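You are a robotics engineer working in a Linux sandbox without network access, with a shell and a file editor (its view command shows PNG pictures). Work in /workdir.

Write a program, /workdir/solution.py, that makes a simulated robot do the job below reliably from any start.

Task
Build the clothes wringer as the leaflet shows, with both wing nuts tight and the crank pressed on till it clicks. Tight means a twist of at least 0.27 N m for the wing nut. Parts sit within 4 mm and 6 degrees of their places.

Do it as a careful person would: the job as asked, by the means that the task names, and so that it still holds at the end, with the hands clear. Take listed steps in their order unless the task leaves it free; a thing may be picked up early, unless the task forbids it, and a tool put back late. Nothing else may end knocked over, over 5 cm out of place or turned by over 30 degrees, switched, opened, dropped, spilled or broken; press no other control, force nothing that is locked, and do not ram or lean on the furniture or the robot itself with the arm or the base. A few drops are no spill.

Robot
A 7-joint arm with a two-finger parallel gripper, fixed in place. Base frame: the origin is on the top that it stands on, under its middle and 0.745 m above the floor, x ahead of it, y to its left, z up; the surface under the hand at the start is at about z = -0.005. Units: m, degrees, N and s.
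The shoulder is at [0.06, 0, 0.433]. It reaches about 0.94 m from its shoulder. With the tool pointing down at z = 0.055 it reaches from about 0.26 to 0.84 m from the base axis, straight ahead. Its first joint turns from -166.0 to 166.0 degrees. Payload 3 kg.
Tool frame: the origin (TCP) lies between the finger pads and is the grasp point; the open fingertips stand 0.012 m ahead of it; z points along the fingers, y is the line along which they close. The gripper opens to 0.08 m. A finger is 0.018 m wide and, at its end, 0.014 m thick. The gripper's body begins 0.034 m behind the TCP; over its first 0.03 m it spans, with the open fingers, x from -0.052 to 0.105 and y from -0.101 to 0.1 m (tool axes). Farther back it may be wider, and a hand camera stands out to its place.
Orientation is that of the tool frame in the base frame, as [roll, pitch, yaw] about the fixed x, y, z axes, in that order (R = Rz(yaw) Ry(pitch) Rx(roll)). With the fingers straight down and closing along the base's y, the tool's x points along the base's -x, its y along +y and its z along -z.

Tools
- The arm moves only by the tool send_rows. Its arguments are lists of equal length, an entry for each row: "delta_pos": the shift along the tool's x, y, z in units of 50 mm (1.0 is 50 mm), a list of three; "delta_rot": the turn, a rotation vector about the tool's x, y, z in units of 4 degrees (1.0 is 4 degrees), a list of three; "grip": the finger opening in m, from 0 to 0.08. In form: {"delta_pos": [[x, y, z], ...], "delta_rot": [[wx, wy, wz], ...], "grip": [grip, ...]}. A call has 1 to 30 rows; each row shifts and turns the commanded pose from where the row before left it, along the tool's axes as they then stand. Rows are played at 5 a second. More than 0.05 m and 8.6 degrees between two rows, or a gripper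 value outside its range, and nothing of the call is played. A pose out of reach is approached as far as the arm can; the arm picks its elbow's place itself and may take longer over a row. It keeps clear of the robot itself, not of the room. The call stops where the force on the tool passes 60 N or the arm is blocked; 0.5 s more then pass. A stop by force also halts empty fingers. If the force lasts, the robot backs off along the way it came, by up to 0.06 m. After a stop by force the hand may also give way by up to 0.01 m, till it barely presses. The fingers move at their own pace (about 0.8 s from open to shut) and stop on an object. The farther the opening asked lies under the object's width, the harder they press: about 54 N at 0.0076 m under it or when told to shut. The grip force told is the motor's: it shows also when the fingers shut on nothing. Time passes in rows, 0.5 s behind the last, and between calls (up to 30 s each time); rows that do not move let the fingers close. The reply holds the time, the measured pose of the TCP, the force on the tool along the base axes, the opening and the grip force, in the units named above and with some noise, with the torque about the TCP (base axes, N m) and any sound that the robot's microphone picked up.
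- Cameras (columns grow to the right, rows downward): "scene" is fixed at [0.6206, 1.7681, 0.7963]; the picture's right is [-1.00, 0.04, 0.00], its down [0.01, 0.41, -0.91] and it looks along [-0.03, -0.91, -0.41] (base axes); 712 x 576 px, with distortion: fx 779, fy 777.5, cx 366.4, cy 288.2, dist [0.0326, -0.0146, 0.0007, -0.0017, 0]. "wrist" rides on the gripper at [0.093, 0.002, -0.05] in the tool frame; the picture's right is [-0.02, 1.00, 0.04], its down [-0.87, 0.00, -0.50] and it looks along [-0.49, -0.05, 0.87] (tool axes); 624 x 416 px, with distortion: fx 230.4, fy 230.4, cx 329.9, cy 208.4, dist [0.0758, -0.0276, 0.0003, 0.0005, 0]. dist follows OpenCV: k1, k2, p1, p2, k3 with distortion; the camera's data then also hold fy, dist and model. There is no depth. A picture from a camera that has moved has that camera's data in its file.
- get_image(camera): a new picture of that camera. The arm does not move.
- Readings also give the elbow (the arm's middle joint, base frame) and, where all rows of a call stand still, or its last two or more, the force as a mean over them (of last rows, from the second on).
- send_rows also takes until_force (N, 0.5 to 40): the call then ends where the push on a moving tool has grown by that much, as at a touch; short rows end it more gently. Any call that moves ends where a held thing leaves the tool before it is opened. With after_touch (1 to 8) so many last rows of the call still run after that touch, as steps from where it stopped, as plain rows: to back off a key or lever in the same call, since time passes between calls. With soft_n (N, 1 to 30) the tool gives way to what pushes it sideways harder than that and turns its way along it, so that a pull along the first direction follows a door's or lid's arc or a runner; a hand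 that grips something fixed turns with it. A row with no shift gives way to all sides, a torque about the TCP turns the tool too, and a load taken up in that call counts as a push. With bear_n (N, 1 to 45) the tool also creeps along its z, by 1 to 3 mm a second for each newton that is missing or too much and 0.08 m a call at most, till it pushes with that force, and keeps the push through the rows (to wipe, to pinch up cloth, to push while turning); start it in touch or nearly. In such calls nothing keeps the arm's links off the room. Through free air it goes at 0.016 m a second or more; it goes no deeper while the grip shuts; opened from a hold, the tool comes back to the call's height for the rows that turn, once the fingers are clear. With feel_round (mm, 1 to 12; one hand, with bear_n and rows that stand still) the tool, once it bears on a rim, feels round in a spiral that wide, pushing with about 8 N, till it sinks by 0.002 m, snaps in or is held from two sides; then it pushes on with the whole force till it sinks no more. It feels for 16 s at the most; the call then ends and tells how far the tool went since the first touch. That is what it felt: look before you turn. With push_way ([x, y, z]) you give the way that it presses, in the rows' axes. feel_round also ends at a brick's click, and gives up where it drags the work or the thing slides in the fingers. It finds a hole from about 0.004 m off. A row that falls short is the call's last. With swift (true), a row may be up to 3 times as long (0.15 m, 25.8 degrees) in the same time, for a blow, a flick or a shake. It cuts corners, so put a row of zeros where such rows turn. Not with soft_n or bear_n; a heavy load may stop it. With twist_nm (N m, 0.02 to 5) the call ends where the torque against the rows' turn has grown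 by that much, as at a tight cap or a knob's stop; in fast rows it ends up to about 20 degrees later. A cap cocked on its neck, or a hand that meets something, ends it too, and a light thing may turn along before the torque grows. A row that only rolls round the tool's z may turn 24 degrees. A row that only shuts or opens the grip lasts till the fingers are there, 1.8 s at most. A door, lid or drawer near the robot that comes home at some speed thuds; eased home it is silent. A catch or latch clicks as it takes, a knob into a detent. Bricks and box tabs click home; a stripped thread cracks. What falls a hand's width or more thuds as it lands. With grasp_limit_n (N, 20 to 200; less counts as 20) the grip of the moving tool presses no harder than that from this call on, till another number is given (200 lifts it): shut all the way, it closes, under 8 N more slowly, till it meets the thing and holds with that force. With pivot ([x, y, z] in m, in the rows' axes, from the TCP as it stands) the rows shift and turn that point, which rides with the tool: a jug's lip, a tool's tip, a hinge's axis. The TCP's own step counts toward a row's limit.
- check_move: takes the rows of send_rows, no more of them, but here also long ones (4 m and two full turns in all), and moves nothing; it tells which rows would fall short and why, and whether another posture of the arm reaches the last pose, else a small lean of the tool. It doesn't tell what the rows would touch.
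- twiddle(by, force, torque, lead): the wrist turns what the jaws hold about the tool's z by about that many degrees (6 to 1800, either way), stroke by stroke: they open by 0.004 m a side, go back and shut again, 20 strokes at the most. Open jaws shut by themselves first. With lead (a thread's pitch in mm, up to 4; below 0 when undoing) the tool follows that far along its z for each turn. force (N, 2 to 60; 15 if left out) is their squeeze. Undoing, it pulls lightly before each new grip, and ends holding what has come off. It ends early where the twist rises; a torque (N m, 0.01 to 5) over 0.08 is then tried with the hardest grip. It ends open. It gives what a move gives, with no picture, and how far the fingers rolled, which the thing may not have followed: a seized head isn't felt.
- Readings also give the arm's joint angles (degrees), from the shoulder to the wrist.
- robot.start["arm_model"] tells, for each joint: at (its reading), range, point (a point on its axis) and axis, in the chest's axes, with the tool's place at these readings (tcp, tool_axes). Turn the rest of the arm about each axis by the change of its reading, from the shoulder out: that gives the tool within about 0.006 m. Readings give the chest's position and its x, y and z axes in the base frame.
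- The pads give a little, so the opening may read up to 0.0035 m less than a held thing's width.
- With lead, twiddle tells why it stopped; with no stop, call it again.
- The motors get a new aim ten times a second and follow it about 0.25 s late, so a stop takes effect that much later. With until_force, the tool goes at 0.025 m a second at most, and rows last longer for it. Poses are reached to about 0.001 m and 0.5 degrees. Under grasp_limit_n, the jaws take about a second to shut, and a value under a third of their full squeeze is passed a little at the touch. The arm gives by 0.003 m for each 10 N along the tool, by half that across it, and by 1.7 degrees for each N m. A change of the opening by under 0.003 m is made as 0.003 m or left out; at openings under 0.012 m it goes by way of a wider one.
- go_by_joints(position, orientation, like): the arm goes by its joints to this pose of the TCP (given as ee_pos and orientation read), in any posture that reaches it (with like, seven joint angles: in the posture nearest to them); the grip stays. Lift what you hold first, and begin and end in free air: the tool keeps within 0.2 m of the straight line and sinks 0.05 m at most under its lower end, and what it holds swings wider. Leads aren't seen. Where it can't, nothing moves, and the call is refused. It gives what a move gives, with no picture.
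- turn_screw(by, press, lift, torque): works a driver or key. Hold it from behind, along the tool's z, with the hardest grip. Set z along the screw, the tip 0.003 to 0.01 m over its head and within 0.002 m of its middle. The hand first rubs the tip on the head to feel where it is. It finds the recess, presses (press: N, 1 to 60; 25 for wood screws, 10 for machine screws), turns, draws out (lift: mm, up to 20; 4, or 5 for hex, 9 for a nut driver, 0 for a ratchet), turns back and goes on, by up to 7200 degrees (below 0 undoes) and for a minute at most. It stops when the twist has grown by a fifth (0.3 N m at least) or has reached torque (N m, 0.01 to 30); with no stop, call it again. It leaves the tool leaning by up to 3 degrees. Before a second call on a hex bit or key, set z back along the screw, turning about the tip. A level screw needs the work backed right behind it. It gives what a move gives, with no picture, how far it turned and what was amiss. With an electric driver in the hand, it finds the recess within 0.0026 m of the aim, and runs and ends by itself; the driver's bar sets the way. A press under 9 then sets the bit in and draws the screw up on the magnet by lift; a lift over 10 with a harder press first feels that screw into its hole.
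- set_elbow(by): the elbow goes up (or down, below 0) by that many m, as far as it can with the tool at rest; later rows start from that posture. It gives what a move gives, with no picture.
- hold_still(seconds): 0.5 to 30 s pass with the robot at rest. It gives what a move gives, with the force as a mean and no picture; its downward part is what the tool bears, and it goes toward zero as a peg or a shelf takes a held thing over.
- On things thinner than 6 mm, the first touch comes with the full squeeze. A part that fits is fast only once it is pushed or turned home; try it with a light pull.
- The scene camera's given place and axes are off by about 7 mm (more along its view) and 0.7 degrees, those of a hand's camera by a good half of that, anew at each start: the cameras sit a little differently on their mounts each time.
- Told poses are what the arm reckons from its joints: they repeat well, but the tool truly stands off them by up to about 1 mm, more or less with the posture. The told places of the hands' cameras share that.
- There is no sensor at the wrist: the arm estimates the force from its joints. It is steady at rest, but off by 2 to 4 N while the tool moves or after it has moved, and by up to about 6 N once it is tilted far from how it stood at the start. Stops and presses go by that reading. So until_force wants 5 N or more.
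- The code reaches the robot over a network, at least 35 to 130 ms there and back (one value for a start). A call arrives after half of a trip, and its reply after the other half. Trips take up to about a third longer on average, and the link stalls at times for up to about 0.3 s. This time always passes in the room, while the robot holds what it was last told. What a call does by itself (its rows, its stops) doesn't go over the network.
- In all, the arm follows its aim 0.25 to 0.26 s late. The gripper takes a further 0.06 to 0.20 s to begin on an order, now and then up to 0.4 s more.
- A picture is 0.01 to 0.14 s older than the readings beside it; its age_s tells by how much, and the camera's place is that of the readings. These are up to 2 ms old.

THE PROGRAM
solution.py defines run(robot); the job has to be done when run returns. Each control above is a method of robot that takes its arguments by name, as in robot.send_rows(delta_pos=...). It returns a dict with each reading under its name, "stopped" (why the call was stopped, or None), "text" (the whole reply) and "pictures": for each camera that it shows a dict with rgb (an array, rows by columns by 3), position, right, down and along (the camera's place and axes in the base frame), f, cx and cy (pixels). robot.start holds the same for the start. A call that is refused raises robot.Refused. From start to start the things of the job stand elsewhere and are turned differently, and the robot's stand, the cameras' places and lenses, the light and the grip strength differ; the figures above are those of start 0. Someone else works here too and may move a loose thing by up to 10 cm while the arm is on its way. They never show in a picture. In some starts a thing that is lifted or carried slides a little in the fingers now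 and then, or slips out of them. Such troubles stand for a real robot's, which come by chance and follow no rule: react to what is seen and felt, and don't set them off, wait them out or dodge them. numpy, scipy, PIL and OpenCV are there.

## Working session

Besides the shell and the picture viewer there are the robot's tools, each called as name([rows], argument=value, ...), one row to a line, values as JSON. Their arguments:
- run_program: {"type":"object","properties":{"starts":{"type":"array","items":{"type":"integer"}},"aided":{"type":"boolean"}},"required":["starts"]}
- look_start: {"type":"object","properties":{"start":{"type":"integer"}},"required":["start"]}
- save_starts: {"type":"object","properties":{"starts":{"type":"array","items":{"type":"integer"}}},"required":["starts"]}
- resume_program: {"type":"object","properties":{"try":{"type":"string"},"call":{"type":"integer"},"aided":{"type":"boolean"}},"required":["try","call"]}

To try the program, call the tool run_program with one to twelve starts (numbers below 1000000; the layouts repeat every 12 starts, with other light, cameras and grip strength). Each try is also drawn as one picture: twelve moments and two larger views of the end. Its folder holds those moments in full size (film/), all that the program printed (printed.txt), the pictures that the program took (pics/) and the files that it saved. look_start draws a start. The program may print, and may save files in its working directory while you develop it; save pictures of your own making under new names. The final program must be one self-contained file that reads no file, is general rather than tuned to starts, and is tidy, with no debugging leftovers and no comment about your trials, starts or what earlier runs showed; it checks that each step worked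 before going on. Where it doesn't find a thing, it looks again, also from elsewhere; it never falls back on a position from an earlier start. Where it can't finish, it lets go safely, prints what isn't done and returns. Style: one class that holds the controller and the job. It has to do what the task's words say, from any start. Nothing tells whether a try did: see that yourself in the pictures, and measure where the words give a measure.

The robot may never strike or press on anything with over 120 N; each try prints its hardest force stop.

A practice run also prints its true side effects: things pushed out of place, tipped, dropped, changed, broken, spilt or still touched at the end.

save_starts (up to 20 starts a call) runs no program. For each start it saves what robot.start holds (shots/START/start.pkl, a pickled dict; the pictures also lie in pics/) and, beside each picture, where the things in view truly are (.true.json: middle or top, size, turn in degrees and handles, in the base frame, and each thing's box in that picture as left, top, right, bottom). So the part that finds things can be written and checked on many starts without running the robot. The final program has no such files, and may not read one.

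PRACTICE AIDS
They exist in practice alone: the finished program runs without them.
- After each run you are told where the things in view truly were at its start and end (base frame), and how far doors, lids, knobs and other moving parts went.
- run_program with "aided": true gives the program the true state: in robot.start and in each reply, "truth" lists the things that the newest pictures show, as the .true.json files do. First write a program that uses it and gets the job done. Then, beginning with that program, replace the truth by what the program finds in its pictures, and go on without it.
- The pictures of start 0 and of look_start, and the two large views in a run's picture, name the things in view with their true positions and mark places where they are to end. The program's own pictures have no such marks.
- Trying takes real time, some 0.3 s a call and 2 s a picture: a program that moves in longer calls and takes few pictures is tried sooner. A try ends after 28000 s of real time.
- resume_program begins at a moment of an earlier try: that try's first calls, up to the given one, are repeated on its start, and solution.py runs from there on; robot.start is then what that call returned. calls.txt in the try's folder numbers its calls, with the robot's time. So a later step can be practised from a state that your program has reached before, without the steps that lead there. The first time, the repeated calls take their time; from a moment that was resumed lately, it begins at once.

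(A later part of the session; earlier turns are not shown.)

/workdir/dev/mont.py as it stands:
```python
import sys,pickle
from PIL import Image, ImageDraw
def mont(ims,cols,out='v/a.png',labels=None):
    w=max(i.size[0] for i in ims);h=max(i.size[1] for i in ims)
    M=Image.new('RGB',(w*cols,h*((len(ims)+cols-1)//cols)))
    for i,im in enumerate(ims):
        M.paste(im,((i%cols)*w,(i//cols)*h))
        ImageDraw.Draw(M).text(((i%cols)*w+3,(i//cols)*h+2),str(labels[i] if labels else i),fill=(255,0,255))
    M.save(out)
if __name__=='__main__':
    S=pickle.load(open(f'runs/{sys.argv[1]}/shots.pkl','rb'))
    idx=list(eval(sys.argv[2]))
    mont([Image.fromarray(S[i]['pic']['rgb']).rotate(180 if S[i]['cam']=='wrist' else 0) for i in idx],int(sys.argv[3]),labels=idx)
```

```bash
cd /workdir && cat src/e_arm.py src/f_see.py
```

```text
# Stances for looking over the table: x, y, z (mm, frame axes), the camera's heading and its added dip (degrees).
SURVEY = [(-110, -10, 220, 200, 25), (-290, -60, 200, 200, 0), (-320, -70, 220, 270, 5), (-20, -40, 220, 270, 10),
          (-70, -20, 220, 360, -10), (180, -130, 215, 380, 25), (360, -150, 140, 360, 15), (360, 30, 140, 360, 15),
          (400, -60, 140, 270, 15), (240, 20, 150, 270, 15), (250, -170, 140, 270, 15), (370, -130, 140, 200, 15),
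          (300, 20, 150, 190, 15)]
HEIGHTS = (0.05, 0.08, 0.11, 0.15, 0.19, 0.22, 0.25, 0.28, 0.32)  # at which the tool may cross the table


class WringerBuilder:
    """The arm's controller and the job."""

    def __init__(self, robot):
        self.robot = robot
        self.reply = self.tool = self.joints = self.opening = None
        self.parts, self.steps, self.shunned, self.mirages = [], [], [], []
        self.held = self.hold = self.width = self.frame = self.site = None
        self.heard, self.rounds = "", 0
        self.note(robot.start)
        self.aim, self.grip = self.tool, min(self.opening, 0.08)
        model = robot.start["arm_model"]
        joints = np.array(model["point"]) + robot.start["chest position"]
        self.shoulder = joints[1]
        self.upper_arm, self.forearm = norm(joints[3] - joints[1]), norm(joints[4] - joints[3])
        wrist = np.array(model["tool_axes"]) @ (np.array(model["point"][4]) - model["tcp"])
        self.wrist_aside, self.wrist_back = norm(wrist[:2]), -wrist[2]
        self.forearm_bend = np.radians(angle(joints[4] - joints[3], model["axis"][4]))
        self.roll_middle = np.mean(model["range"][6])
        self.mount = inverse(self.tool) @ make_view(robot.start["pictures"]["wrist"]).told
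        self.lens = np.eye(4)
        self.grey = np.log(np.full(3, 128, np.float32))
        self.finger, self.palm = solid(*finger_shape(), step=3), solid(*palm_shape(self.mount[:3, 3]), step=12)
        self.wrist = solid(*wrist_shape(), step=20)
        self.scale = 1.0

    # ------------------------------------------------------------ the arm

    def note(self, reply):
        self.reply = reply
        self.tool = pose(Rotation.from_euler("xyz", reply["orientation"], degrees=True).as_matrix(), reply["ee_pos"])
        self.joints, self.opening = np.array(reply["joint angles"]), reply["opening"]
        self.heard += "".join(line for line in reply["text"].splitlines() if line.startswith("heard"))
        if self.held and (self.opening < self.width / 2 or "left the tool" in (reply["stopped"] or "")):
            log("DROPPED", self.held.kind.name, self.opening, self.width)  # DEV
            self.held.kind.rests = self.held.kind.falls
            self.held.T, self.held.near, self.held = None, self.tool[:3, 3], None

    def posture(self, T):
        """The arm with its elbow up and the tool at T, for one pose or an array of them."""
        x, z = T[..., :3, 0], T[..., :3, 2]
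        knuckle = T[..., :3, 3] - z * self.wrist_back - self.shoulder
        inward = unit(z * dot(knuckle, z)[..., None] - knuckle)
        span = knuckle + inward * self.wrist_aside
        length, out = np.sqrt(dot(span, span)), unit(span * [1, 1, 0])
        cosine = (length ** 2 + self.forearm ** 2 - self.upper_arm ** 2) / (2 * length * self.forearm)
        dip = (np.arccos(np.clip(cosine, -1, 1)) - np.arcsin(span[..., 2] / length) + self.forearm_bend)[..., None]
        axis, level = out * np.cos(dip) - EZ * np.sin(dip), np.cross(EZ, out)
        roll = np.degrees(np.arctan2(dot(np.cross(inward, x), z), dot(inward, x))) - self.roll_middle
        return Record(wrist=span + self.shoulder, axis=axis, roll=(roll + 180) % 360 - 180,
                      bend=np.degrees(np.arcsin(dot(np.cross(axis, z), level))), aside=dot(z, level),
                      spare=self.upper_arm + self.forearm - length)

    def lean_and_heading(self, T):
        """A tool pose as a lean from straight down and a heading, counted the way that the last joint can turn."""
        lean = swing(-EZ, T[:3, 2])
        x = lean[:3, :3].T @ T[:3, 0]
        heading = np.degrees(np.arctan2(-x[1], -x[0]))
        out = T[:3, 3] - T[:3, 2] * self.wrist_back - self.shoulder
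        near = np.degrees(np.arctan2(out[1], out[0])) - self.posture(T).roll - self.roll_middle
        return rotvec(lean), (heading - near + 180) % 360 - 180 + near

    def between(self, A, B, step, swivel):
        """Tool poses from A to B, at most step metres and swivel degrees apart, easing in and out."""
        (lean_a, heading_a), (lean_b, heading_b) = self.lean_and_heading(A), self.lean_and_heading(B)
        sweep = abs(heading_b - heading_a) + np.degrees(norm(lean_b - lean_a))
        count = max(1, int(np.ceil(max(norm(B[:3, 3] - A[:3, 3]) / step, sweep / swivel))))
        pace = np.ones(count) if count < 3 else np.r_[0.4, np.ones(count), 0.4]
        return [pose(rotation(lean_a + (lean_b - lean_a) * u), A[:3, 3] + (B[:3, 3] - A[:3, 3]) * u)
                @ turn(EZ, heading_a + (heading_b - heading_a) * u) @ turn(EY, 180) for u in np.cumsum(pace) / pace.sum()]

    def play(self, poses, **options):
        """Sends the tool through the poses, one row each."""
        for first in range(0, len(poses), 30):
            batch = [rounded(T) for T in poses[first:first + 30]]
            rows = [inverse(a) @ b for a, b in zip([rounded(self.aim)] + batch, batch)]
            self.note(self.robot.send_rows(delta_pos=[(row[:3, 3] / 0.05).round(7).tolist() for row in rows],
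                                           delta_rot=[(np.degrees(rotvec(row)) / 4).round(7).tolist() for row in rows],
                                           grip=[float(self.grip)] * len(rows), **options))
            self.aim = batch[-1]
            log("  play", len(rows), options or "", "at", self.where(), "err", (self.tool[:3, 3] - self.aim[:3, 3]) / MM, round(turn_between(self.tool, self.aim), 2), self.reply["ft_force"], "open", self.opening, "q", self.joints.round().tolist(), self.reply["stopped"] or "")  # DEV
            if self.reply["stopped"]:
                self.aim = self.tool
                return False
        return True

    def move(self, *goals, step=0.04, swivel=8.0, rest=0):
        """Moves through free air by way of the given poses; tells whether the tool arrived."""
        poses = []
        for a, b in zip((self.aim,) + goals, goals):
            poses += self.between(a, b, step, swivel)
        self.play(poses + poses[-1:] * rest)
        miss = inverse(self.aim) @ self.tool
        share = 1.0 if norm(miss[:3, 3]) > 2 * MM or turn_between(miss, np.eye(4)) > 1 else 0.2 * (len(poses) > 3)
        self.aim = self.aim @ pose(rotation(rotvec(miss) * share), miss[:3, 3] * share)
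        return norm(self.tool[:3, 3] - goals[-1][:3, 3]) < 6 * MM and turn_between(self.tool, goals[-1]) < 3

    def steer(self, goal, step=0.004, rest=1, **options):
        """A short move that also makes up for what the tool now stands off its aim."""
        return self.play((poses := self.between(self.aim, goal @ inverse(self.tool) @ self.aim, step, 3.0))
                         + poses[-1:] * rest, **options)

    def feel(self, goal, force, step=0.004):
        """Steers to a pose until something stands in the way; gives the distance that is left."""
        left, held = np.inf, self.held
        while not self.steer(goal, step, until_force=force) and self.held is held:
            before, left = left, norm((self.tool - goal)[:3, 3])
            if left < 1.5 * MM or left > before - MM:
                break
        return norm((self.tool - goal)[:3, 3])

    def set_grip(self, opening, **options):
        self.grip = float(np.clip(opening, 0, 0.08))
        self.play([self.aim] * 2, **options)

    def picture(self):
        """A new view from the hand's camera, which also tells the tool's pose more finely than the readings."""
        picture = self.robot.get_image(camera="wrist")["pictures"]["wrist"]
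        view = make_view(picture)
        view.T, view.tool, view.opening = view.told @ self.lens, view.told @ inverse(self.mount), self.opening
        self.balance(view)
        view.id = keep_shot(picture, self)  # DEV
        return view

    def stance(self, x, y, z, heading, pitch=0.0):
        """A tool pose over the board's point (mm): the camera looks along heading, and further down by pitch."""
        return self.site @ at_mm(x, y, z) @ turn(EZ, heading) @ turn(EY, 180 + pitch)

    # ------------------------------------------------------------ finding things

    def spot(self, x, y, z):
        """A pose in the axes that the frame had at first, from mm at the kit's nominal size."""
        return self.site @ shift(np.array([x, y, z]) * self.scale * MM)

    def set_scene(self, frame):
        """Builds the solids of the kit and of all that stands round the frame."""
        self.frame = self.site = frame
        self.kinds = kit(self.scale, self.hand)
        self.stand = (solid(*frame_shape(), step=4, scale=self.scale), frame)
        self.rests = (solid(*rests_shape(), step=4, scale=self.scale), frame)
        self.board = (solid([box(*BOARD_X, *BOARD_Y, -40, BOARD_TOP)], step=50, scale=self.scale), frame)
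        self.table = (solid([box(-900, 900, -900, 900, -90, TABLE_TOP)], step=900, scale=self.scale), frame)
        self.fixed = [self.table, self.board, self.stand, self.rests, (solid(*robot_shape(), step=15), np.eye(4)),
                      (solid(*backdrop_shape(), step=15), frame)]
        self.floors = frame[2, 3] + np.array([TABLE_TOP, BOARD_TOP, 7.4]) * self.scale * MM

    def sight_frame(self, picture):
        """The frame's rough pose from the scene camera: the green thing on the table."""
        view, s = make_view(picture), solid(*frame_shape(), step=5)
        r, g, b = np.moveaxis(np.log(cv2.GaussianBlur(view.rgb.astype(np.float32), (0, 0), 1) + 8), 2, 0)
        _, _, stats, centres = cv2.connectedComponentsWithStats(((g - r > 0.3) & (g - b > 0.08)).astype(np.uint8))
        eye, found = view.T[:3, 3], []
        for k in np.argsort(-stats[1:, 4])[:30] + 1:
            ray = view.T[:3, :3] @ camera_rays(view, centres[k])[0]
            place = (eye + ray * (0.04 - eye[2]) / ray[2]) * [1, 1, 0.1]
            if ray[2] < 0 and 0.25 < norm(place) < 0.85 and len(found) < 250:
                found += [best_shift(s, shift(place) @ turn(EZ, a), [view], grid(0.07, 0.005), 3, most=150)
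                          for a in range(0, 360, 4)]
        if not found:
            return None
        return refine(s, max(found, key=lambda f: f[0])[1], [view], (5, 4, 3, 2, 1.3),
                      slack=(np.eye(3), (50, 50, 0.1, 0.02, 0.02, 30)))

    def find_frame(self):
        """Finds the frame, and with it the kit's size and the true seat of the hand's camera; gives the views taken."""
        frame = self.sight_frame(self.robot.get_image(camera="scene")["pictures"]["scene"])
        if frame is None:
            return None
        self.set_scene(frame)
        self.move(self.stance(70, -10, 245, 180, -10), rest=1)
        views, s = [self.picture()], self.stand[0]
        rough = max((best_shift(s, frame @ turn(EZ, a), views, grid(0.06, 0.003, (-0.008, 0, 0.008)), 3, most=150)
                     for a in range(-8, 9, 2)), key=lambda f: f[0])[1]
        rough = refine(s, rough, views, (5, 4, 3, 2, 1.3), slack=(np.eye(3), (50, 50, 50, 0.02, 0.02, 30)))
        self.set_scene(raised(rough, frame[2, 3] - rough[2, 3]))
        views += self.look_from(SURVEY)
        frame, self.scale, self.lens = calibrate(views[:7], rough, 1.0, np.eye(4), (12, 9, 7, 5, 4, 3, 2, 1.5))
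        frame, self.scale, self.lens = calibrate(views, frame, self.scale, self.lens, (1.5, 1, 0.7, 0.6, 0.6))
        self.set_scene(frame)
        for view in views:
            self.balance(view)
        log("frame", self.frame[:3, 3] / MM, self.scale, self.lens[:3, 3] / MM, support(*self.stand, views[:7]))  # DEV
        return views if support(*self.stand, views[:7]) > 0.25 else None

    def pushed_frame(self, views, reach=0.012, turns=(0,)):
        """The frame's new pose if the pictures show that it has been pushed, else None."""
        s, others = self.stand[0], self.scenery()[1:]
        rough = max((best_shift(s, self.frame @ turn(EZ, a), views, grid(reach, 0.003), 2, others, 120) for a in turns),
                    key=lambda f: f[0])[1]
        fits = [refine(s, T, views, (4, 3, 2, 1.3, 0.9, 0.6), others, LEVEL) for T in (self.frame, rough)]
        score, T = max(((support(s, T, views, others), T) for T in fits), key=lambda f: f[0])
        moved = np.linalg.norm(apply(T, s.corners) - apply(self.frame, s.corners), axis=1).max()
        log("follow", len(views), round(support(*self.stand, views, others), 2), round(score, 2), (T - self.frame)[:3, 3] @ self.frame[:3, :3] / MM, round(turn_between(T, self.frame), 2))  # DEV
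        return T if moved > MM and score > max(0.3, 1.15 * support(*self.stand, views, others)) else None

    def follow_frame(self):
        """Looks where the frame now stands; all that is fitted to it has gone along."""
        self.grip = 0.08
        views = self.look_round(self.frame[:3, 3], 240, 3)
        T = self.pushed_frame(views, 0.11, range(-24, 25, 3)) if len(views) > 1 else None
        if T is not None:
            log("FRAME MOVED")  # DEV
            for thing in self.steps + [part for part in self.parts if part.seat]:
                thing.T = T @ inverse(self.frame) @ thing.T
            self.frame = T
            self.fixed[2] = self.stand = (self.stand[0], T)

    def look_from(self, stances):
        """Pictures from those of the stances that the arm can take."""
        return [self.picture() for stance in stances if self.travel(self.stance(*stance))]

    def balance(self, view):
        """Notes where the view shows the hand and the board, and the board's colour in it."""
        view.free = ~np.any([silhouette(view, s, T, 2) for s, T in self.hand(view.tool, view.opening)], axis=0)
        x, y = np.meshgrid(np.linspace(*BOARD_X, 80), np.linspace(*BOARD_Y, 30))
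        pixels = project(view, apply(self.site, np.stack([x, y, 0 * x], -1) * self.scale * MM))
        rim = np.vstack([pixels[0], pixels[:, -1], pixels[-1, ::-1], pixels[::-1, 0]])
        view.board = cv2.fillPoly(np.zeros(view.free.shape, np.uint8), [np.clip(rim, -1e6, 1e6).astype(np.int32)], 1)
        shown = pixels[in_sight(view, pixels)]
        if len(shown) > 60:
            self.grey = np.log(np.median(sample(view.rgb, shown), axis=0) + 8).astype(np.float32)
        view.grey = self.grey

    def scenery(self, but=None):
        """All that can hide something: (solid, pose) pairs."""
        return [self.stand] + [(p.kind.solid, self.tool @ self.hold if p is self.held else p.T)
                               for p in self.parts if p is not but and p.T is not None]

    def likely_places(self, kind, views, others, count):
        """The places where the pictures agree most on something of the kind's colour that isn't known yet."""
        x, y = np.meshgrid(np.arange(-600, 620, 4.0), np.arange(-258, 260, 4.0))
        best = np.zeros(x.shape)
        for z in (8, 24) if kind.large else (0, 9, 17):
            points = apply(self.site, np.stack([x, y, 0 * x + z], -1) * MM)
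            votes, weights = np.zeros(x.shape), np.full(x.shape, 0.15)
            for view in views:
                pixels = project(view, points)
                weight = in_sight(view, pixels) * np.minimum(0.22 / np.linalg.norm(points - view.T[:3, 3], axis=2), 1) ** 3
                unknown = 1 - sample(covered(view, others).astype(np.uint8), pixels)
                votes += weight * unknown * sample(colour_map(view, kind.colour.split()[0]), pixels) / 255
                weights += weight * (0.3 + 0.7 * unknown)
            open_table = ((y < 112) | (x > 170)) & (np.linalg.norm(points[..., :2], axis=2) > 0.21)
            near, wide = (ndimage.gaussian_filter((votes / weights) ** 2 * open_table, kind.solid.radius / MM / k,
                                                  mode="constant") for k in (12, 5))
            best = np.maximum(best, near - 0.8 * wide)
        peaks = np.argwhere((best == ndimage.maximum_filter(best, 5)) & (best > max(0.01, 0.15 * best.max())))
        return [points[i, j] for i, j in sorted(peaks, key=lambda p: -best[p[0], p[1]])[:count]]

    def merit(self, kind, T, views, others):
        """How well the edges and the colour in the pictures bear out a part of this kind at pose T."""
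        s, inside, around = kind.solid, [], []
        for view in views:
            colour = colour_map(view, kind.colour) * ~covered(view, others)
            inside.append(colour[silhouette(view, s, T) & view.free])
            around.append(colour[silhouette(view, s, T, 7) & ~silhouette(view, s, T, 3) & view.free])
        fill, spill = (sum(c.sum(dtype=float) for c in cs) / 255 / (sum(map(len, cs)) + 1) for cs in (inside, around))
        self.terms = (round(support(s, T, views, others), 2), round(float(fill), 2), round(float(spill), 2))  # DEV
        return support(s, T, views, others) * min(1, (0.7 if kind.large else 0.3) + 2.5 * fill) + 0.25 * (fill - spill)

    def settle(self, kind, T, views, others):
        """Lays a part that is seen nearly flat on the table, the board or a batten exactly so, if that fits as well."""
        s = kind.solid
        down = nearest_rest(kind, T)
        flat, best = about(apply(T, s.middle), swing(down, -EZ)) @ T, (support(s, T, views, others) - 0.05, T)
        for floor, (under, _) in zip(self.floors, (self.table, self.board, self.rests)):
            laid = shift(EZ * (floor - apply(flat, s.corners)[:, 2].min())) @ flat
            if abs(laid[2, 3] - flat[2, 3]) < 7 * MM and angle(down, -EZ) < 25:
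                laid = refine(s, laid, views, (2, 1.3, 0.9, 0.6), others, LEVEL)
                local = apply(inverse(self.site) @ laid, s.points)
                clear = min(distance(thing[0], local).min() for thing in (self.board, self.rests)) > -1.5 * MM
                if clear and distance(under, local).min() < 1.5 * MM:
                    best = max(best, (support(s, laid, views, others), laid), key=lambda found: found[0])
        return best[1]

    def fit_at(self, kind, place, views, others):
        """The merit and pose of the best fit of a loose part near a place."""
        s, views = kind.solid, views_of(place, kind.solid.radius, views)
        if len(views) < 2:
            return 0.0, None
        reach = max(0.009, s.radius * (0.8 if kind.name == "crank" else 0.45))
        rough = rough_poses(kind, place, views[:4], others, reach, np.linspace(self.floors[0], self.floors[2], 5))
        T = polish(s, [T for _, T in rough[:6]], views, others + [self.board])[1]
        T = T if kind.large else self.settle(kind, T, views, others + [self.board])
        middle = apply(T, s.middle)
        inside = any(distance(other, apply(inverse(P), middle)[None])[0] < 0 for other, P in others + [self.rests])
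        afloat = abs(min(gap((s, T), thing, 0.01) for thing in self.fixed[:4] + others)) > (7 if kind.large else 4.5) * MM
        if inside or afloat or angle(nearest_rest(kind, T), -EZ) > 40:
            return 0.0, None
        return self.merit(kind, T, views, others), T

    def search(self, kind, views, leniency=0.0):
        """Finds the missing parts of a kind in the pictures, anywhere on the table; places that have misled count less."""
        def doubt(T):
            return 0.15 * sum(other is kind and norm(apply(T, kind.solid.middle) - place) < 8 * MM for other, place in self.mirages)

        others, count = self.scenery(), 3 if kind.large else 5 if kind.colour in ("red", "yellow") else 9
        found = [self.fit_at(kind, place, views, others) for place in self.likely_places(kind, views, others, count)]
        found = sorted(((merit - doubt(T), T) for merit, T in found if merit > 0.3), key=lambda f: -f[0])
        self.found = list(found)  # DEV
        for part in self.parts:
            if part.kind is kind and part.T is None and found and found[0][0] > (0.58 if kind.large else 0.45) - leniency:
                part.T = found[0][1]
                middle = apply(part.T, kind.solid.middle)
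                found = [f for f in found if norm(apply(f[1], kind.solid.middle) - middle) > 13 * MM]

    def look_round(self, place, height, count=4):
        """Pictures of a place from several sides, from that height over it or from as near there as the arm can."""
        over = np.r_[unit(place[:2]) * np.clip(norm(place[:2]), 0.42, 0.8), place[2]]
        x, y, z = apply(inverse(self.site), over) / MM
        stances = [next((T for up in range(0, 200, 25) for front in (0, 0.6 * up + 30)
                         if self.strain(T := self.stance(x, y - front, z + height + up, heading)) < 8 and self.room(T) >= FREE_AIR), None)
                   for heading in (190, 270, 350, 90, 230, 310)]
        now = self.lean_and_heading(self.aim)[1]
        stances = sorted([T for T in stances if T is not None][:count], key=lambda T: self.lean_and_heading(T)[1])
        if stances and now > np.mean([self.lean_and_heading(T)[1] for T in stances]):
            stances.reverse()
        return [self.picture() for T in stances if self.travel(T)]

    def lose(self, part):
        """Notes that a part is not where it was thought to be."""
        log("LOST", part.kind.name)  # DEV
        part.near = apply(part.T, part.kind.solid.middle)
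        part.T = part.seat = None
        self.mirages.append((part.kind, part.near))

    def review(self, views, but=None):
        """Checks the loose parts that the pictures should show plainly."""
        for part in self.parts:
            if part is not but and not part.seat and part.T is not None:
                s, others = part.kind.solid, self.scenery(part)
                middle = apply(part.T, s.middle)
                plain = [view for view in views_of(middle, s.radius, views, 3) if norm(view.T[:3, 3] - middle) < 0.2 + 3 * s.radius
                         and (in_sight(view, project(view, points := apply(part.T, s.points[::3])))
                              & unblocked(view, points, others + [self.board])).mean() > 0.7]
                if plain:  # DEV
                    log("  review", part.kind.name, len(plain), round(support(s, part.T, plain, others), 2))  # DEV
                if plain and support(s, part.T, plain, others) < SEEN and self.refit(part, part.T, plain)[0] < SEEN:
                    self.lose(part)

    def refit(self, part, T, views):
        """The support and pose of a part that should lie within a few millimetres of T."""
        others = self.scenery(part) + [self.board]
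        found = refine(part.kind.solid, T, views, (4, 3, 2, 1.3, 0.9, 0.6), others, (np.eye(3), (3, 3, 2, 4, 4, 6)))
        found = unspun(part.kind, self.settle(part.kind, found, views, others), T)
        return support(part.kind.solid, found, views, others), found

    def confirm(self, part, T, views):
        """Notes how a part lies that should be at T, by close pictures of it; tells whether they show it."""
        s, others = part.kind.solid, self.scenery(part) + [self.board]
        score, found = self.refit(part, T, views)
        log("inspect", part.kind.name, round(score, 2), [round(support(s, found, [v], others), 2) for v in views], "moved", (found - T)[:3, 3] / MM, round(turn_between(T, found), 1), true_error(self, part.kind, found))  # DEV
        other = self.fit_at(part.kind, apply(T, s.middle), views, others[:-1])[1] if score < 0.55 else None
        if other is not None and support(s, other, views, others) > score + 0.07:
            found = other
            log("wider", round(support(s, other, views, others), 2))  # DEV
        show(self, views, part.kind, found)  # DEV
        if support(s, found, views, others) < SEEN or support(s, found, views[-1:], others) < SEEN / 2:
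            self.lose(part)
            return False
        part.T = found
        return True

    def examine(self, part):
        """Makes sure how a loose part lies, by close looks from several sides."""
        self.grip, middle = 0.08, apply(part.T, part.kind.solid.middle)
        views = self.look_round(middle, 150 if part.kind.large else 80, 3)
        log("EXAMINE", part.kind.name, len(views))  # DEV
        if len(views) > 1:
            self.confirm(part, part.T, views)

    def hunt(self, kind=None):
        """Looks for lost parts round where they last were; for one of the given kind, also all over the table."""
        def seek(views, leniency=0.0):
            self.review(views)
            for other in self.kinds.values():
                if any(p.kind is other and p.T is None for p in self.parts):
                    self.search(other, views, leniency * (other is kind))
                    log("SEEK", other.name, len(views), [(round(f[0], 2), apply(inverse(self.site), f[1][:3, 3]) / MM) for f in self.found[:3]])  # DEV

        for part in self.parts:
            if part.T is None and part.near is not None:
                self.grip = 0.08
                place, part.near = np.r_[part.near[:2], self.floors[1]], None
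                seek(self.look_round(place, 200 if part.kind.large else 125))
        if kind and not self.loose(kind):
            self.grip, self.rounds = 0.08, self.rounds + 1
            aside = 35 * turn(EZ, 130 * self.rounds)[:2, 0]
            seek(self.look_from([(x + aside[0], y + aside[1], *rest) for x, y, *rest in SURVEY]), 0.1 * self.rounds)

    def loose(self, kind):
        """The parts of a kind that have been seen and are not fitted yet."""
        return [part for part in self.parts if part.kind is kind and not part.seat and part.T is not None]
```

```bash
cd /workdir && cat src/g_plan.py; cat dev/devlib.py dev/L.py
```

```text
    # ------------------------------------------------------------ planning

    def hand(self, T, opening):
        """The palm and both fingers as (solid, pose) pairs."""
        out = shift(EY * opening / 2)
        return [(self.palm, T), (self.finger, T @ out), (self.finger, T @ np.diag([-1, -1, 1, 1]) @ out)]

    def obstacles(self, but=None):
        return self.fixed + self.scenery(but)[1:]

    def strain(self, T):
        """How awkward tool poses are for the arm; infinite where they can't be taken."""
        arm, lean = self.posture(T), np.degrees(np.arccos(np.clip(-T[..., 2, 2], -1, 1)))
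        cost = (lean / 60 + 3 * above(np.abs(arm.roll), 130, 180) ** 2 + 6 * above(arm.bend, 25, -25) ** 2
                + 2 * arm.aside ** 2 + 2 * above(arm.spare, 0.04, 0.005) ** 2 + 3 * above(arm.spare, 0.39, 0.425))
        return np.where((lean < 72) & (arm.spare > 0.005) & (arm.spare < 0.425) & (arm.bend > -25), cost, np.inf)

    def crowding(self, T, opening, things):
        """How tight the hand stands among things; infinite where it touches them."""
        arm, cost = self.posture(T), 0.0
        wrist = (self.wrist, shift(arm.wrist) @ swing(EZ, arm.axis))
        if any(gap(wrist, thing, FREE_AIR) < FREE_AIR for thing in things):
            return np.inf
        for piece, least, ample in zip(self.hand(T, opening), (2.5, 0.4, 0.4), (10, 4, 4)):
            for thing in things:
                room = gap(piece, thing, ample * MM) / MM
                if room < least:
                    return np.inf
                on_floor = piece[0] is self.finger and (thing is self.table or thing is self.board)
                cost += (0.1 if on_floor else 1.2) * ((ample - room) / (ample - least)) ** 2
        return cost

    def room(self, T):
        """How far the hand and what it holds keep from everything at tool pose T, up to the width of free air."""
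        moving = self.hand(T, max(self.grip, self.opening))
        moving += [(self.held.kind.solid, T @ self.hold)] if self.held else []
        return min(gap(piece, thing, FREE_AIR) for thing in self.obstacles(self.held) for piece in moving)

    def way_out(self, T):
        """The nearest pose in free air that the tool reaches from T in a straight line, or None."""
        least = min(self.room(T) - 0.5 * MM, 2 * MM)
        ahead, front = self.frame[:3, 0], -self.frame[:3, 1]
        for way in (backward(T), -T[:3, 2], unit(front + EZ / 3), unit(ahead + EZ / 3), unit(EZ / 3 - front)):
            for length in np.arange(0, 0.17, 0.005):
                room = self.room(P := shift(way * length) @ T)
                if room < least:
                    break
                if room >= FREE_AIR and all(self.room(raised(P, up)) > 6 * MM for up in np.arange(0.015, 0.21 - P[2, 3], 0.015)):
                    return P
        return None

    def route(self, start, end):
        """Poses that lead from one pose in free air to another: up as far as needed, across, and down."""
        ends = [[T] + [raised(T, height - T[2, 3]) for height in HEIGHTS if height > T[2, 3] + 0.01] for T in (start, end)]
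        lowest = self.floors[1] + min(0.1, norm((end - start)[:2, 3]))
        ways = sorted(([a, b] for a in ends[0] for b in ends[1] if min(a[2, 3], b[2, 3]) > lowest),
                      key=lambda way: way[0][2, 3] + way[1][2, 3])
        for by_front in (False, True):
            for way in ways:
                if by_front:
                    heading = np.mean([self.lean_and_heading(T)[1] for T in way])
                    front = shift(np.r_[self.spot(170, -140, 0)[:2, 3], max(T[2, 3] for T in way)])
                    way.insert(1, front @ turn(EZ, heading) @ turn(EY, 180))
                poses = [T for a, b in zip(way, way[1:]) for T in self.between(a, b, 0.02, 10)]
                arm = self.posture(np.array(poses))
                if arm.spare.min() > 0.002 and arm.bend.min() > min(0, arm.bend[0] - 5, arm.bend[-1] - 5) and all(
                        self.room(T) > FREE_AIR - MM for first in (2, 0, 3, 1) for T in poses[first::4]):
                    return way
        return None

    def travel(self, goal):
        """Goes to a tool pose, over and around things and feeling its way in; tells whether the tool arrived."""
        start, end = self.way_out(self.aim), self.way_out(goal)
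        if start is None:
            log("NO WAY OUT")  # DEV
            self.feel(raised(self.tool, max(0, self.frame[2, 3] + 0.25 - self.tool[2, 3])), 10)
            start = self.aim
        way = None if end is None else self.route(start, end)
        log("travel", apply(inverse(self.frame), goal[:3, 3]) / MM, way and [int(T[2, 3] / MM) for T in way], end is None)  # DEV
        if way is None:
            return False
        way = [start] + way + [end]
        way = [b for a, b in zip([self.aim] + way, way) if not np.allclose(a, b)] or [end]
        return self.move(*way, rest=1) and (np.allclose(end, goal) or self.feel(goal, 10) < 3 * MM)

    def seat_goals(self, seat):
        """Where a part may be let go for a seat: in it, or a little above, from where it slides home."""
        return [Record(T=about(raised(T, drop * MM)[:3, 3], turn(self.frame[:3, 0], tilt)) @ raised(T, drop * MM),
                       seat=seat, drop=drop * MM, tilt=tilt, cost=drop / 6 + tilt / 8)
                for T in lookalikes(seat.kind, seat.T) for drop in seat.drops for tilt in seat.tilts]

    def berths(self, part, things):
        """Poses in which a part can rest on free places of the board."""
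        kind, s = part.kind, part.kind.solid
        points = np.array([self.spot(x, y, BOARD_TOP)[:3, 3] for x in range(-340, 380, 20) for y in range(-180, 60, 20)])
        room = np.min([distance(other, apply(inverse(P), points + EZ * 5 * MM)) for other, P in things[2:]], axis=0)
        beside = distance(self.stand[0], apply(inverse(self.frame), points))
        costs = (4 * above(room, 0.08, 0) ** 2 + 2 * above(beside, 0.13, 0.05) + np.linalg.norm(points - part.T[:3, 3], axis=1)
                 + 6 * np.abs(np.linalg.norm(points, axis=1) - 0.6))
        chosen, found = [], []
        for k in np.argsort(costs):
            if len(chosen) < 3 + 3 * kind.large and all(norm(points[k] - points[other]) > 0.07 for other in chosen):
                chosen.append(k)
                found += [(costs[k] + 3 * (down[2] > -0.9), T) for down, period in kind.rests for heading in range(0, period, 30)
                          if all(gap((s, T := shift(points[k]) @ turn(EZ, heading) @ resting(s, down)), thing, 0.01) >= 0.01
                                 for thing in things[2:])]
        return found

    def berth_goals(self, kind, T, cost):
        """Where a part may be let go to rest at T: there, or tipped so little that it settles there."""
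        s, goals = kind.solid, []
        if kind.large:
            tilts, axes = (62,) * (len(kind.rests) > 1), [EX]
        else:
            tilts, axes = (8,) if s.half[2] > 0.02 else (9, 18), [EY] if kind.tube else [EY, EX]
        for P in lookalikes(kind, T):
            goals += [Record(T=raised(P, drop), rest=T, seat=None, drop=drop, cost=cost + drop / MM) for drop in (0, 3 * MM)]
            for tipped in [P @ turn(axis, side * tilt) for tilt in tilts for axis in axes for side in SIDES if T[2, 2] > 0.99]:
                corner = s.corners[apply(tipped, s.corners)[:, 2].argmin()]
                goals.append(Record(T=shift(apply(P, corner) - apply(tipped, corner)) @ tipped, rest=T, seat=None, drop=0.0,
                                    cost=cost + min(turn_between(P, tipped) / 8, 3)))
        return goals

    def appraise(self, grasp, option, things):
        """What the tightness of taking or letting go a part by a grasp adds to the cost; notes the best opening."""
        T = option.T @ (grasp.H if hasattr(option, "seat") else grasp.G)
        shut = self.crowding(T, grasp.width, things)
        shut += (0, 5, np.inf)[min(2, sum(norm((T - P)[:3, 3]) < 0.01 and turn_between(T, P) < 18 for P in self.shunned))]
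        if shut == np.inf or hasattr(option, "seat"):
            return shut if shut == np.inf else (shut + self.crowding(T, grasp.width + LET_GO, things)) / 2
        cost, option.opening = min((extra + self.crowding(T, grasp.width + more, things), grasp.width + more)
                                   for more, extra in ((12 * MM, 0), (6 * MM, 0.5)))
        return shut + cost

    def plan(self, part, goals, things, berths=()):
        """The first move on the cheapest way to bring a part to one of the goals, if need be by way of berths.

        Places and grasps are the nodes of a graph; its edges are checked for room only once they lie on the best path.
        """
        kind = part.kind
        grasps = [Record(G=inverse(self.hold), H=inverse(self.hold), width=self.opening, cost=0, fits=True)] if self.held else kind.grasps
        takes = [[Record(T=P, cost=5) for P in lookalikes(kind, T)] for T in [part.T] + [T for _, T in berths]] + [[]]
        puts = [[]] + [self.berth_goals(kind, T, cost) for cost, T in berths] + [goals]
        end, edges = len(puts) - 1, {}
        for place in range(end + 1):
            for options, way in ((takes[place], 1), (puts[place], -1)):
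                holds = np.array([grasp.G if way > 0 else grasp.H for grasp in grasps])
                tools = np.array([option.T for option in options]).reshape(-1, 1, 4, 4) @ holds
                lowest = (tools[..., 2, :3] @ self.palm.corners.T).min(-1) + tools[..., 2, 3]
                costs = np.where(lowest > self.floors[int(0 < place < end)] + 2 * MM, self.strain(tools), np.inf)
                for k, g in np.argwhere((costs < np.inf) & [grasp.fits or not (place == end and goals[0].seat) for grasp in grasps]):
                    cost = costs[k, g] + options[k].cost + (grasps[g].cost if way > 0 else 0.1)
                    edges.setdefault((place, end + 1 + g)[::way], []).append([cost, False, options[k]])
        if self.held:
            edges[0, end + 1] = [[1, True, Record(T=None, opening=None)]]
        weights = np.zeros((end + 1 + len(grasps),) * 2)
        for edge, options in edges.items():
            options.sort(key=lambda option: option[0])
            weights[edge] = options[0][0]
        weights = csr_matrix(weights)
        while True:
            costs, before = dijkstra(weights, indices=0, return_predecessors=True)
            if costs[end] == np.inf:
                return None
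            nodes = [end]
            while nodes[0]:
                nodes.insert(0, before[nodes[0]])
            path = list(zip(nodes, nodes[1:]))
            edge = next((edge for edge in path[:1] + path[:0:-1] if not edges[edge][0][1]), None)
            if edge is None:
                take, put = (edges[edge][0][2] for edge in path[:2])
                return Record(part=part, cost=costs[end], grasp=grasps[nodes[1] - end - 1], T=take.T,
                              opening=take.opening, goal=put, moves=len(path) // 2)
            cost, _, option = edges[edge][0]
            option = Record(**vars(option))
            edges[edge][0] = [cost + self.appraise(grasps[max(edge) - end - 1], option, things), True, option]
            edges[edge].sort(key=lambda option: option[0])
            weights[edge] = edges[edge][0][0]

    def plan_step(self, seat):
        """The best next move for a seat, with any of the loose parts of its kind that have been seen."""
        goals, plans = self.seat_goals(seat), []
        for roundabout in (False, True):
            for part in self.loose(seat.kind):
                things = self.obstacles(part)
                plans.append(self.plan(part, goals, things, self.berths(part, things) if roundabout else ()))
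            best = min(filter(None, plans), key=lambda plan: plan.cost, default=None)
            if best and best.cost < 20:
                break
        return best

    def plan_aside(self, part):
        """The best move that brings a part to a free place."""
        things = self.obstacles(part)
        goals = [goal for cost, T in self.berths(part, things) for goal in self.berth_goals(part.kind, T, cost)]
        if part is self.held and part.kind.large:
            goals.append(Record(T=part.T, rest=part.T, seat=None, drop=0.0, cost=0.0))
        return self.plan(part, goals, things) if goals else None

    def plan_pinch(self, part):
        """A move that gets a small part out of a spot where none of its grasps has room."""
        if part.kind.large:
            return None
        s, things, best = part.kind.solid, self.obstacles(part), None
        places = np.unique([apply(T, s.middle)[:2].round(4) for _, T in self.berths(part, things)], axis=0)
        lowest = np.r_[apply(part.T, s.middle)[:2], apply(part.T, s.corners)[:, 2].min()]
        rests = [shift(np.r_[place, self.floors[1]]) @ turn(EZ, a) @ shift(-lowest) @ part.T
                 for place in places for a in range(0, 360, 45)]
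        for grasp in pinches(s, part.T):
            take, cost = Record(T=part.T), grasp.cost + self.strain(part.T @ grasp.G)
            bound = best.cost if best else np.inf
            if cost < bound and (cost := cost + self.appraise(grasp, take, things)) < bound:
                goals = (Record(T=T, rest=T, seat=None, drop=0.0) for T in sorted(rests, key=lambda T: self.strain(T @ grasp.G)))
                goal = next((goal for goal in goals if self.appraise(grasp, goal, things) < 3), None)
                if goal:
                    best = Record(part=part, cost=cost, grasp=grasp, T=part.T, opening=take.opening, goal=goal, moves=1)
        return best

    def plan_clearing(self, part):
        """A move that takes away a loose neighbour of a part, the nearest that can be taken."""
        near = [(gap((part.kind.solid, part.T), (other.kind.solid, other.T), 0.05), k) for k, other in enumerate(self.parts)
                if other is not part and not other.seat and other.T is not None]
        return next(filter(None, (self.plan_aside(self.parts[k]) for room, k in sorted(near) if room < 0.05)), None)

    def within_reach(self, part, things):
        """Whether any grasp of a part has room among the things."""
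        return any(self.strain(T @ grasp.G) < 6 and self.appraise(grasp, Record(T=T), things) < np.inf
                   for T in lookalikes(part.kind, part.T) for grasp in part.kind.grasps)

    def plan_next(self, seat):
        """The next move toward filling a seat, or None."""
        others = (way(part) for way in (self.plan_aside, self.plan_pinch, self.plan_clearing) for part in self.loose(seat.kind))
        return self.plan_step(seat) or next(filter(None, others), None)

    def seats(self):
        """The leaflet's steps: each part's place, how far above it the part meets its guides, and how to let go."""
        def seat(name, T, entry, drops=(0,), tilts=(0,)):
            return Record(kind=self.kinds[name], T=T, entry=entry * self.scale * MM, drops=drops, tilts=tilts,
                          done=False, missed=False)

        axle, along = SILL_TOP + 12.6 + SHAFT_RADIUS, turn(EY, 90)
        block, washer = SILL_TOP + 61.6, POST_TOP + BAR_THICK
        ends, studs = [(s * POST_X, 0) for s in SIDES], [(s * POST_X, -s * STUD_Y) for s in SIDES]
        return ([seat("pan", self.spot(0, 0, 10.2), 5.5)]
                + [seat("fork", self.spot(*xy, SILL_TOP), POST_TOP - SILL_TOP, range(0, 40, 3)) for xy in ends]
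                + [seat("drive roller", self.spot(0, 0, axle) @ along, block - axle + SHAFT_RADIUS),
                   seat("top roller", self.spot(0, 0, axle + 2 * ROLLER_RADIUS) @ along, 10)]
                + [seat("block", self.spot(*xy, block), POST_TOP - block, range(0, 30, 2)) for xy in ends]
                + [seat("spring", self.spot(*xy, block + 14.3), 9.5, (0, 1.5, 3)) for xy in ends]
                + [seat("bar", self.spot(0, 0, POST_TOP), STUD_TOP - POST_TOP)]
                + [seat("washer", self.spot(*xy, washer), STUD_TOP - washer, (1, 3, 5, 7)) for xy in studs]
                + [seat("nut", self.spot(*xy, STUD_TOP - 7.2), 7.2) for xy in studs]
                + [seat("shelf", self.spot(0, PIN_Y, PIN_FOOT), PIN_TOP - PIN_FOOT, (21,), range(14, 30, 2))]
                + [seat("guide", self.spot(s * PIN_X, PIN_Y, PIN_FOOT + 8.4), PIN_TOP - PIN_FOOT - 8.4, (0, 2, 4, 6))
                   for s in SIDES]
                + [seat("crank", self.spot(DRIVE_END - 17, 0, axle) @ along, 19)])


import pickle, time, os, json, traceback, glob
np.set_printoptions(precision=1, suppress=True, linewidth=250)
_T0 = time.time()
_N = [0]
_LAST = [10**9, 0]
_TILES = []
_NM = {'drip pan': 'pan', 'top bar': 'bar', 'feed shelf': 'shelf', 'bearing fork': 'fork', 'pressure block': 'block', 'cloth guide': 'guide', 'coil spring': 'spring', 'steel washer': 'washer', 'wringer crank': 'crank'}
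def log(*a):
    with open('log.txt', 'a') as f: print(*[round(float(x), 4) if isinstance(x, (float, np.floating)) else x for x in a], file=f)
def keep_shot(picture, b):
    os.makedirs('shots', exist_ok=True); _N[0] += 1
    p = dict(picture); p['rgb'] = cv2.imencode('.png', p['rgb'])[1]
    pickle.dump(dict(pic=p, tool=b.tool, opening=b.opening, q=b.joints, lens=b.lens, mount=b.mount, frame=b.frame, site=b.site, scale=b.scale, truth=b.robot.truth,
                     parts=[(q.kind.name, q.T, bool(q.seat)) for q in b.parts], held=b.held and b.held.kind.name, hold=b.hold), open(f'shots/{_N[0]:03d}.pkl', 'wb'))
    log('  shot', _N[0], 'call', b.robot.calls, 'real', round(time.time() - _T0), 'cpu', round(time.process_time()), 'sim', b.reply['time'])
    return _N[0]
def true_error(b, kind, T):
    """estimate minus truth, frame axes"""
    c = apply(T, kind.solid.middle)
    found = [(norm(c - t['centre']), t) for t in b.robot.truth or [] if _NM.get(t['name'], t['name']) == kind.name]
    if not found: return ''
    t = min(found, key=lambda f: f[0])[1]
    return f"TRUE{(c - t['centre']) @ b.frame[:3, :3] / MM} tilt {t.get('tilt')}"
def describe(b, q):
    def d(T): return f"l{angle(T[:3, 2], -EZ):.0f} h{(b.lean_and_heading(T)[1] - np.degrees(np.arctan2(b.frame[1, 0], b.frame[0, 0]))) % 360:.0f}"
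    return f"moves {q.moves} cost {q.cost:.1f} at {apply(inverse(b.frame), q.T[:3, 3]) / MM} up {q.T[2, :3]} {d(q.T @ q.grasp.G)} > {d(q.goal.T @ q.grasp.H)} drop {q.goal.drop / MM:.0f} w{q.grasp.width / MM:.0f} G{q.grasp.G[:3, 3] / MM} {'' if q.grasp.firm else 'PINCH'}"
def show(b, views, kind, T, size=240):
    for v in views:
        c = apply(T, kind.solid.middle); uv = project(v, c); r = min(230, (kind.solid.radius * 1.1 + .014) * v.f / max(.02, (c - v.T[:3, 3]) @ v.T[:3, 2])); z = size / (2 * r)
        uv = np.clip(uv, 0, [624, 416]); M = np.array([[-z, 0, size / 2 + uv[0] * z], [0, -z, size / 2 + uv[1] * z]])
        im = (255 * (cv2.warpAffine(v.rgb, M, (size, size), flags=cv2.INTER_CUBIC) / 255.) ** .8).astype(np.uint8)
        for p in outline(kind.solid, T, v, [b.stand])[1] @ M[:, :2].T + M[:, 2]: cv2.circle(im, tuple((p * 16).astype(int)), 8, (255, 0, 255), -1, cv2.LINE_AA, 4)
        cv2.putText(im, f'{v.id}', (2, 12), 0, .45, (255, 255, 0), 1); os.makedirs('tiles', exist_ok=True); _TILES.append(0)
        cv2.imwrite(f'tiles/{len(_TILES):03d}_{v.id:03d}.png', im[..., ::-1])
WringerBuilder.where = lambda self: (apply(inverse(self.frame), self.tool[:3, 3]) / MM).round(1) if getattr(self, 'frame', None) is not None else self.tool[:3, 3]
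class Counted:
    def __init__(self, robot): self.inner, self.calls, self.truth, self.start, self.Refused = robot, 0, None, robot.start, robot.Refused
    def __getattr__(self, name):
        def call(**k):
            if self.calls - _LAST[0] > _LAST[1]: _LAST[0] = 10**9; raise RuntimeError('step cap')
            self.calls += 1; r = getattr(self.inner, name)(**k)
            if r.get('truth'): self.truth = r['truth']['things'] if isinstance(r['truth'], dict) else r['truth']
            extra = [l for l in r['text'].split('\n') if 'sound' in l.lower() or 'hear' in l.lower()]
            if extra: log('SOUND', self.calls, extra)
            return r
        return call
def checkpoint(b, label):
    os.makedirs('states', exist_ok=True); r, b.robot = b.robot, None; _LAST[:] = r.calls, 280 if label in (12, 13) else 150
    keep = {k: b.__dict__.pop(k) for k in ('survey',) if k in b.__dict__}
    pickle.dump((b.__dict__, r.calls, label), open(f'states/{r.calls:04d}.pkl', 'wb')); b.robot = r; b.__dict__.update(keep)
    log('== CHECK', label, 'call', r.calls, 'real', round(time.time() - _T0), 'cpu', round(time.process_time()), 'sim', b.reply['time'])
def restore(robot):
    """The builder, fresh or as it was at the resumed moment."""
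    robot = Counted(robot)
    if robot.start.get('time', 1) == 0: return WringerBuilder(robot), None
    state, robot.calls, label = pickle.load(open(open('/workdir/dev/resume.txt').read().strip(), 'rb'))
    b = WringerBuilder.__new__(WringerBuilder); b.__dict__.update(state); b.robot = robot; F = b.frame; b.set_scene(b.site); b.frame = F; b.fixed[2] = b.stand = (b.stand[0], F)
    for p in b.parts + b.steps: p.kind = b.kinds[p.kind.name]
    log('resumed', label, robot.calls, robot.start.get('ee_pos'), b.tool[:3, 3].tolist())
    return b, label
import sys,pickle,glob,json,time,os
sys.path.insert(0,'/workdir/dev')
from mont import mont, Image
for _f in sorted(glob.glob('/workdir/src/*.py')): exec(compile(open(_f).read(),_f,'exec')) if not os.path.basename(_f)[0] in 'efghijk' else None
exec(compile(''.join(open(_f).read() for _f in sorted(glob.glob('/workdir/src/[e-k]_*.py'))),'cls','exec'))
np.set_printoptions(precision=2,suppress=True,linewidth=220)
def log(*a): print(*a)
def shot(run,n):
    d=pickle.load(open(f'/workdir/runs/{run}/shots/{n:03d}.pkl','rb')); p=d['pic']; p['rgb']=cv2.imdecode(p['rgb'],1)
    v=make_view(p); v.tool=v.told@inverse(d['mount']); v.T=v.told@d['lens']; v.opening=d['opening']; v.mount=d['mount']; v.id=n; v.q=d['q']; v.lens=d['lens']
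    return v
def shots(run): return [shot(run,i+1) for i in range(len(glob.glob(f'/workdir/runs/{run}/shots/*.pkl')))]
def truth(k):
    return json.load(open(glob.glob(f'/workdir/shots/{k}/pics/*scene.true.json')[0]))
def overlay(v,items,zoom=1,centre=None,rad=None,size=300,colour=(255,0,255),gamma=.8,occl=True):
    if centre is None:
        h,w=v.rgb.shape[:2]; M=np.array([[-zoom,0,(w-1)*zoom],[0,-zoom,(h-1)*zoom]],float); sz=(int(w*zoom),int(h*zoom))
    else:
        uv=project(v,centre); r=rad*v.f/max(.02,(centre-v.T[:3,3])@v.T[:3,2]); z=size/(2*r); M=np.array([[-z,0,size/2+uv[0]*z],[0,-z,size/2+uv[1]*z]]); sz=(size,size)
    im=cv2.warpAffine(v.rgb,M,sz,flags=cv2.INTER_CUBIC); im=(255*(im/255.)**gamma).astype(np.uint8)
    for i,(s,T) in enumerate(items):
        _,px,n=outline(s,T,v,[o for j,o in enumerate(items) if j!=i] if occl else ())
        for p,q in zip(px@M[:,:2].T+M[:,2],n):
            t=np.array([-q[1],q[0]])*1.0; cv2.line(im,tuple(((p-t)*16).astype(int)),tuple(((p+t)*16).astype(int)),colour,1,cv2.LINE_AA,4)
    return Image.fromarray(im)
def load7(k):
    V=shots(f'007_start{k}'); F,sc,lens=pickle.load(open('/workdir/dev/cal007.pkl','rb'))[k]
    for v in V: v.T=v.told@lens; v.lens=lens
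    return V,F,sc
K7=[0,1,3,4,5,6,7,8,9,10,11]

def ortho(V,F,z,x0=-560,x1=560,y0=-300,y1=260,res=1.25,ticks=True):
    X,Y=np.meshgrid(np.arange(x0,x1,res),np.arange(y1,y0,-res)); P=apply(F,np.stack([X,Y,np.full_like(X,z)],-1)*MM); A=[]
    for v in V:
        px=project(v,P); a=sample(v.rgb,px).astype(np.float32); d=P-v.T[:3,3]; a[~in_sight(v,px)|(np.linalg.norm(d,axis=-1)>-2*d[...,2])]=np.nan; A.append(a)
    A=np.sort(np.array(A),0); n=(~np.isnan(A)).sum(0); im=np.nan_to_num(np.take_along_axis(A,(np.maximum(n-1,0)//2)[None],0)[0]).astype(np.uint8).copy()
    if ticks:
      for x in range(-500,600,100):
        for y in range(-300,500,100): cv2.drawMarker(im,(int((x-x0)/res),int((y1-y)/res)),(255,0,0),0,6)
    return Image.fromarray(im)
def fitdims(build,P,free,inst,sigmas=(3,2,1.5,1,.7,.6,.6),posew=.3,step=2):
    for sg in sigmas:
        pc,ho=build(Record(**P)); c0=np.vstack(pc+[h for h,_ in ho]); D=[]
        for k in free:
            a,b=build(Record(**{**P,k:P[k]+.01})); D.append((np.vstack(a+[h for h,_ in b])-c0)/.01*MM)
        n=len(free)+6*len(inst); Js=[];Pl=[];Tr=[]
        for i,o in enumerate(inst):
            s=o.s=solid(pc,ho,step=step,scale=o.scale); f,g,sh=s.src; o.mid=apply(o.T,s.middle)
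            for v in o.views:
                seen=outline(s,o.T,v,getattr(o,'others',()))
                if not len(seen[0]): continue
                idx=v.index[v.kept]; e=edge_terms(v,*seen,sg); J=np.zeros((len(idx),n))
                for k,d in enumerate(D): J[:,k]=(((d[f]*(1-sh)+d[g]*sh)[idx]@o.T[:3,:3].T*o.scale)*e.gain).sum(1)
                b=len(free)+6*i; J[:,b:b+3]=e.gain*MM; J[:,b+3:b+6]=np.cross(e.points-o.mid,e.gain)*.01
                Js.append(J);Pl.append(e.place);Tr.append(e.trust)
        J=np.vstack(Js);Pl=np.vstack(Pl);Tr=np.vstack(Tr);x=np.zeros(n)
        reg=np.ones(n)*posew; reg[:len(free)]=max(1,20*(sg-1)**2)
        for it in range(6):
            w,r=match_steps(Pl,Tr,J@x,sg); x=np.linalg.solve((J.T*w)@J+np.diag(reg),J.T@(w*r))
        for k,name in enumerate(free): P[name]=P[name]+float(x[k])
        for i,o in enumerate(inst):
            b=len(free)+6*i; o.T=shift(x[b:b+3]*MM)@about(o.mid,pose(rotation(x[b+3:b+6]*.01),0))@o.T
    print('w',w.mean().round(3),'rms',np.sqrt((w*(r-J@x)**2).sum()/w.sum()).round(3),{k:round(P[k],2) for k in free})
    for o in inst: o.s=solid(*build(Record(**P)),step=step,scale=o.scale)
    return P

NM={'drip pan':'pan','top bar':'bar','feed shelf':'shelf','bearing fork':'fork','pressure block':'block','cloth guide':'guide'}
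def nm(t): return NM.get(t['name'],t['name'].split()[-1] if 'roller' not in t['name'] else t['name'])
def builder7(k):
    V,F,sc=load7(k); b=WringerBuilder(Record(start=pickle.load(open(f'/workdir/runs/007_start{k}/info.pkl','rb'))['start'])); b.scale,b.lens=sc,V[0].lens; b.set_scene(F); b.steps=b.seats()
    for v in V: b.balance(v)
    return b,V
def why(b,T,opening,things):
    a=b.posture(T); r=[]
    if not np.isfinite(b.strain(T)): r.append(f'arm(b{a.bend:.0f},s{a.spare/MM:.0f})')
    names=['table','board','frame','rests','robot','back']+[next(p.kind.name for p in b.parts if p.T is t[1]) for t in things[6:]]
    for n,piece,least in zip('PFF',b.hand(T,opening),(2.5,.4,.4)):
        for m,t in zip(names,things):
            g=gap(piece,t,.005)/MM
            if g<least: r.append(f'{n}:{m}{g:.1f}')
    return ','.join(r[:3]) or 'OK'
def whypick(b,p,most=10):
    R=[]
    for g in p.kind.grasps:
        for T in lookalikes(p.kind,p.T):
            H=T@g.G; l=angle(H[:3,2],-EZ)
            if l<60 and (abs(H[2,1])<.3 or p.kind.name in('bar','block','crank')): R.append(f'w{g.width/MM:.0f}l{l*np.sign(H[2,0]):.0f} '+why(b,H,g.width+.006,b.obstacles(p)))
    print(p.kind.name,apply(inverse(b.frame),p.T[:3,3])/MM,'down',-p.T[2,:3],' | '.join(sorted(R,key=len)[:most]))
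def state(run,call=None):
    f=f'/workdir/runs/{run}/states/{call:04d}.pkl' if call else sorted(glob.glob(f'/workdir/runs/{run}/states/*.pkl'))[-1]
    b=WringerBuilder.__new__(WringerBuilder); b.__dict__.update(pickle.load(open(f,'rb'))[0]); F=b.frame; b.set_scene(b.site); b.frame=F; b.fixed[2]=b.stand=(b.stand[0],F)
    for p in b.parts+b.steps: p.kind=b.kinds[p.kind.name]
    return b
def meta(run,n): return pickle.load(open(f'/workdir/runs/{run}/shots/{n:03d}.pkl','rb'))
def at_shot(run,n,b=None):
    b=b or state(run); d=meta(run,n); b.frame=d['frame']; b.fixed[2]=b.stand=(b.stand[0],b.frame); b.tool=b.aim=d['tool']; b.opening=b.grip=d['opening']; b.hold=d['hold']; b.held=None; b.mirages=[]; b.shunned=[]
    for p,(nme,T,st) in zip(b.parts,d['parts']): p.T=T; p.seat=st or None; p.near=None
    if d['held']: b.held=b.parts[d['heldi']] if 'heldi' in d else [p for p in b.parts if p.kind.name==d['held'] and not p.seat][0]
    return b
def views(b,run,ids):
    V=[shot(run,i) for i in ids]
    for v in V: v.T=v.told@b.lens; b.balance(v)
    return V
def first(run): return state(run,int(sorted(os.listdir(f'/workdir/runs/{run}/states'))[0][:4]))
def nsurvey(run): return open(f'/workdir/runs/{run}/log.txt').read().split('== CHECK')[0].count('  shot')
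exec('def describe'+open('/workdir/dev/devlib.py').read().split('def describe')[1].split('def show')[0])
```

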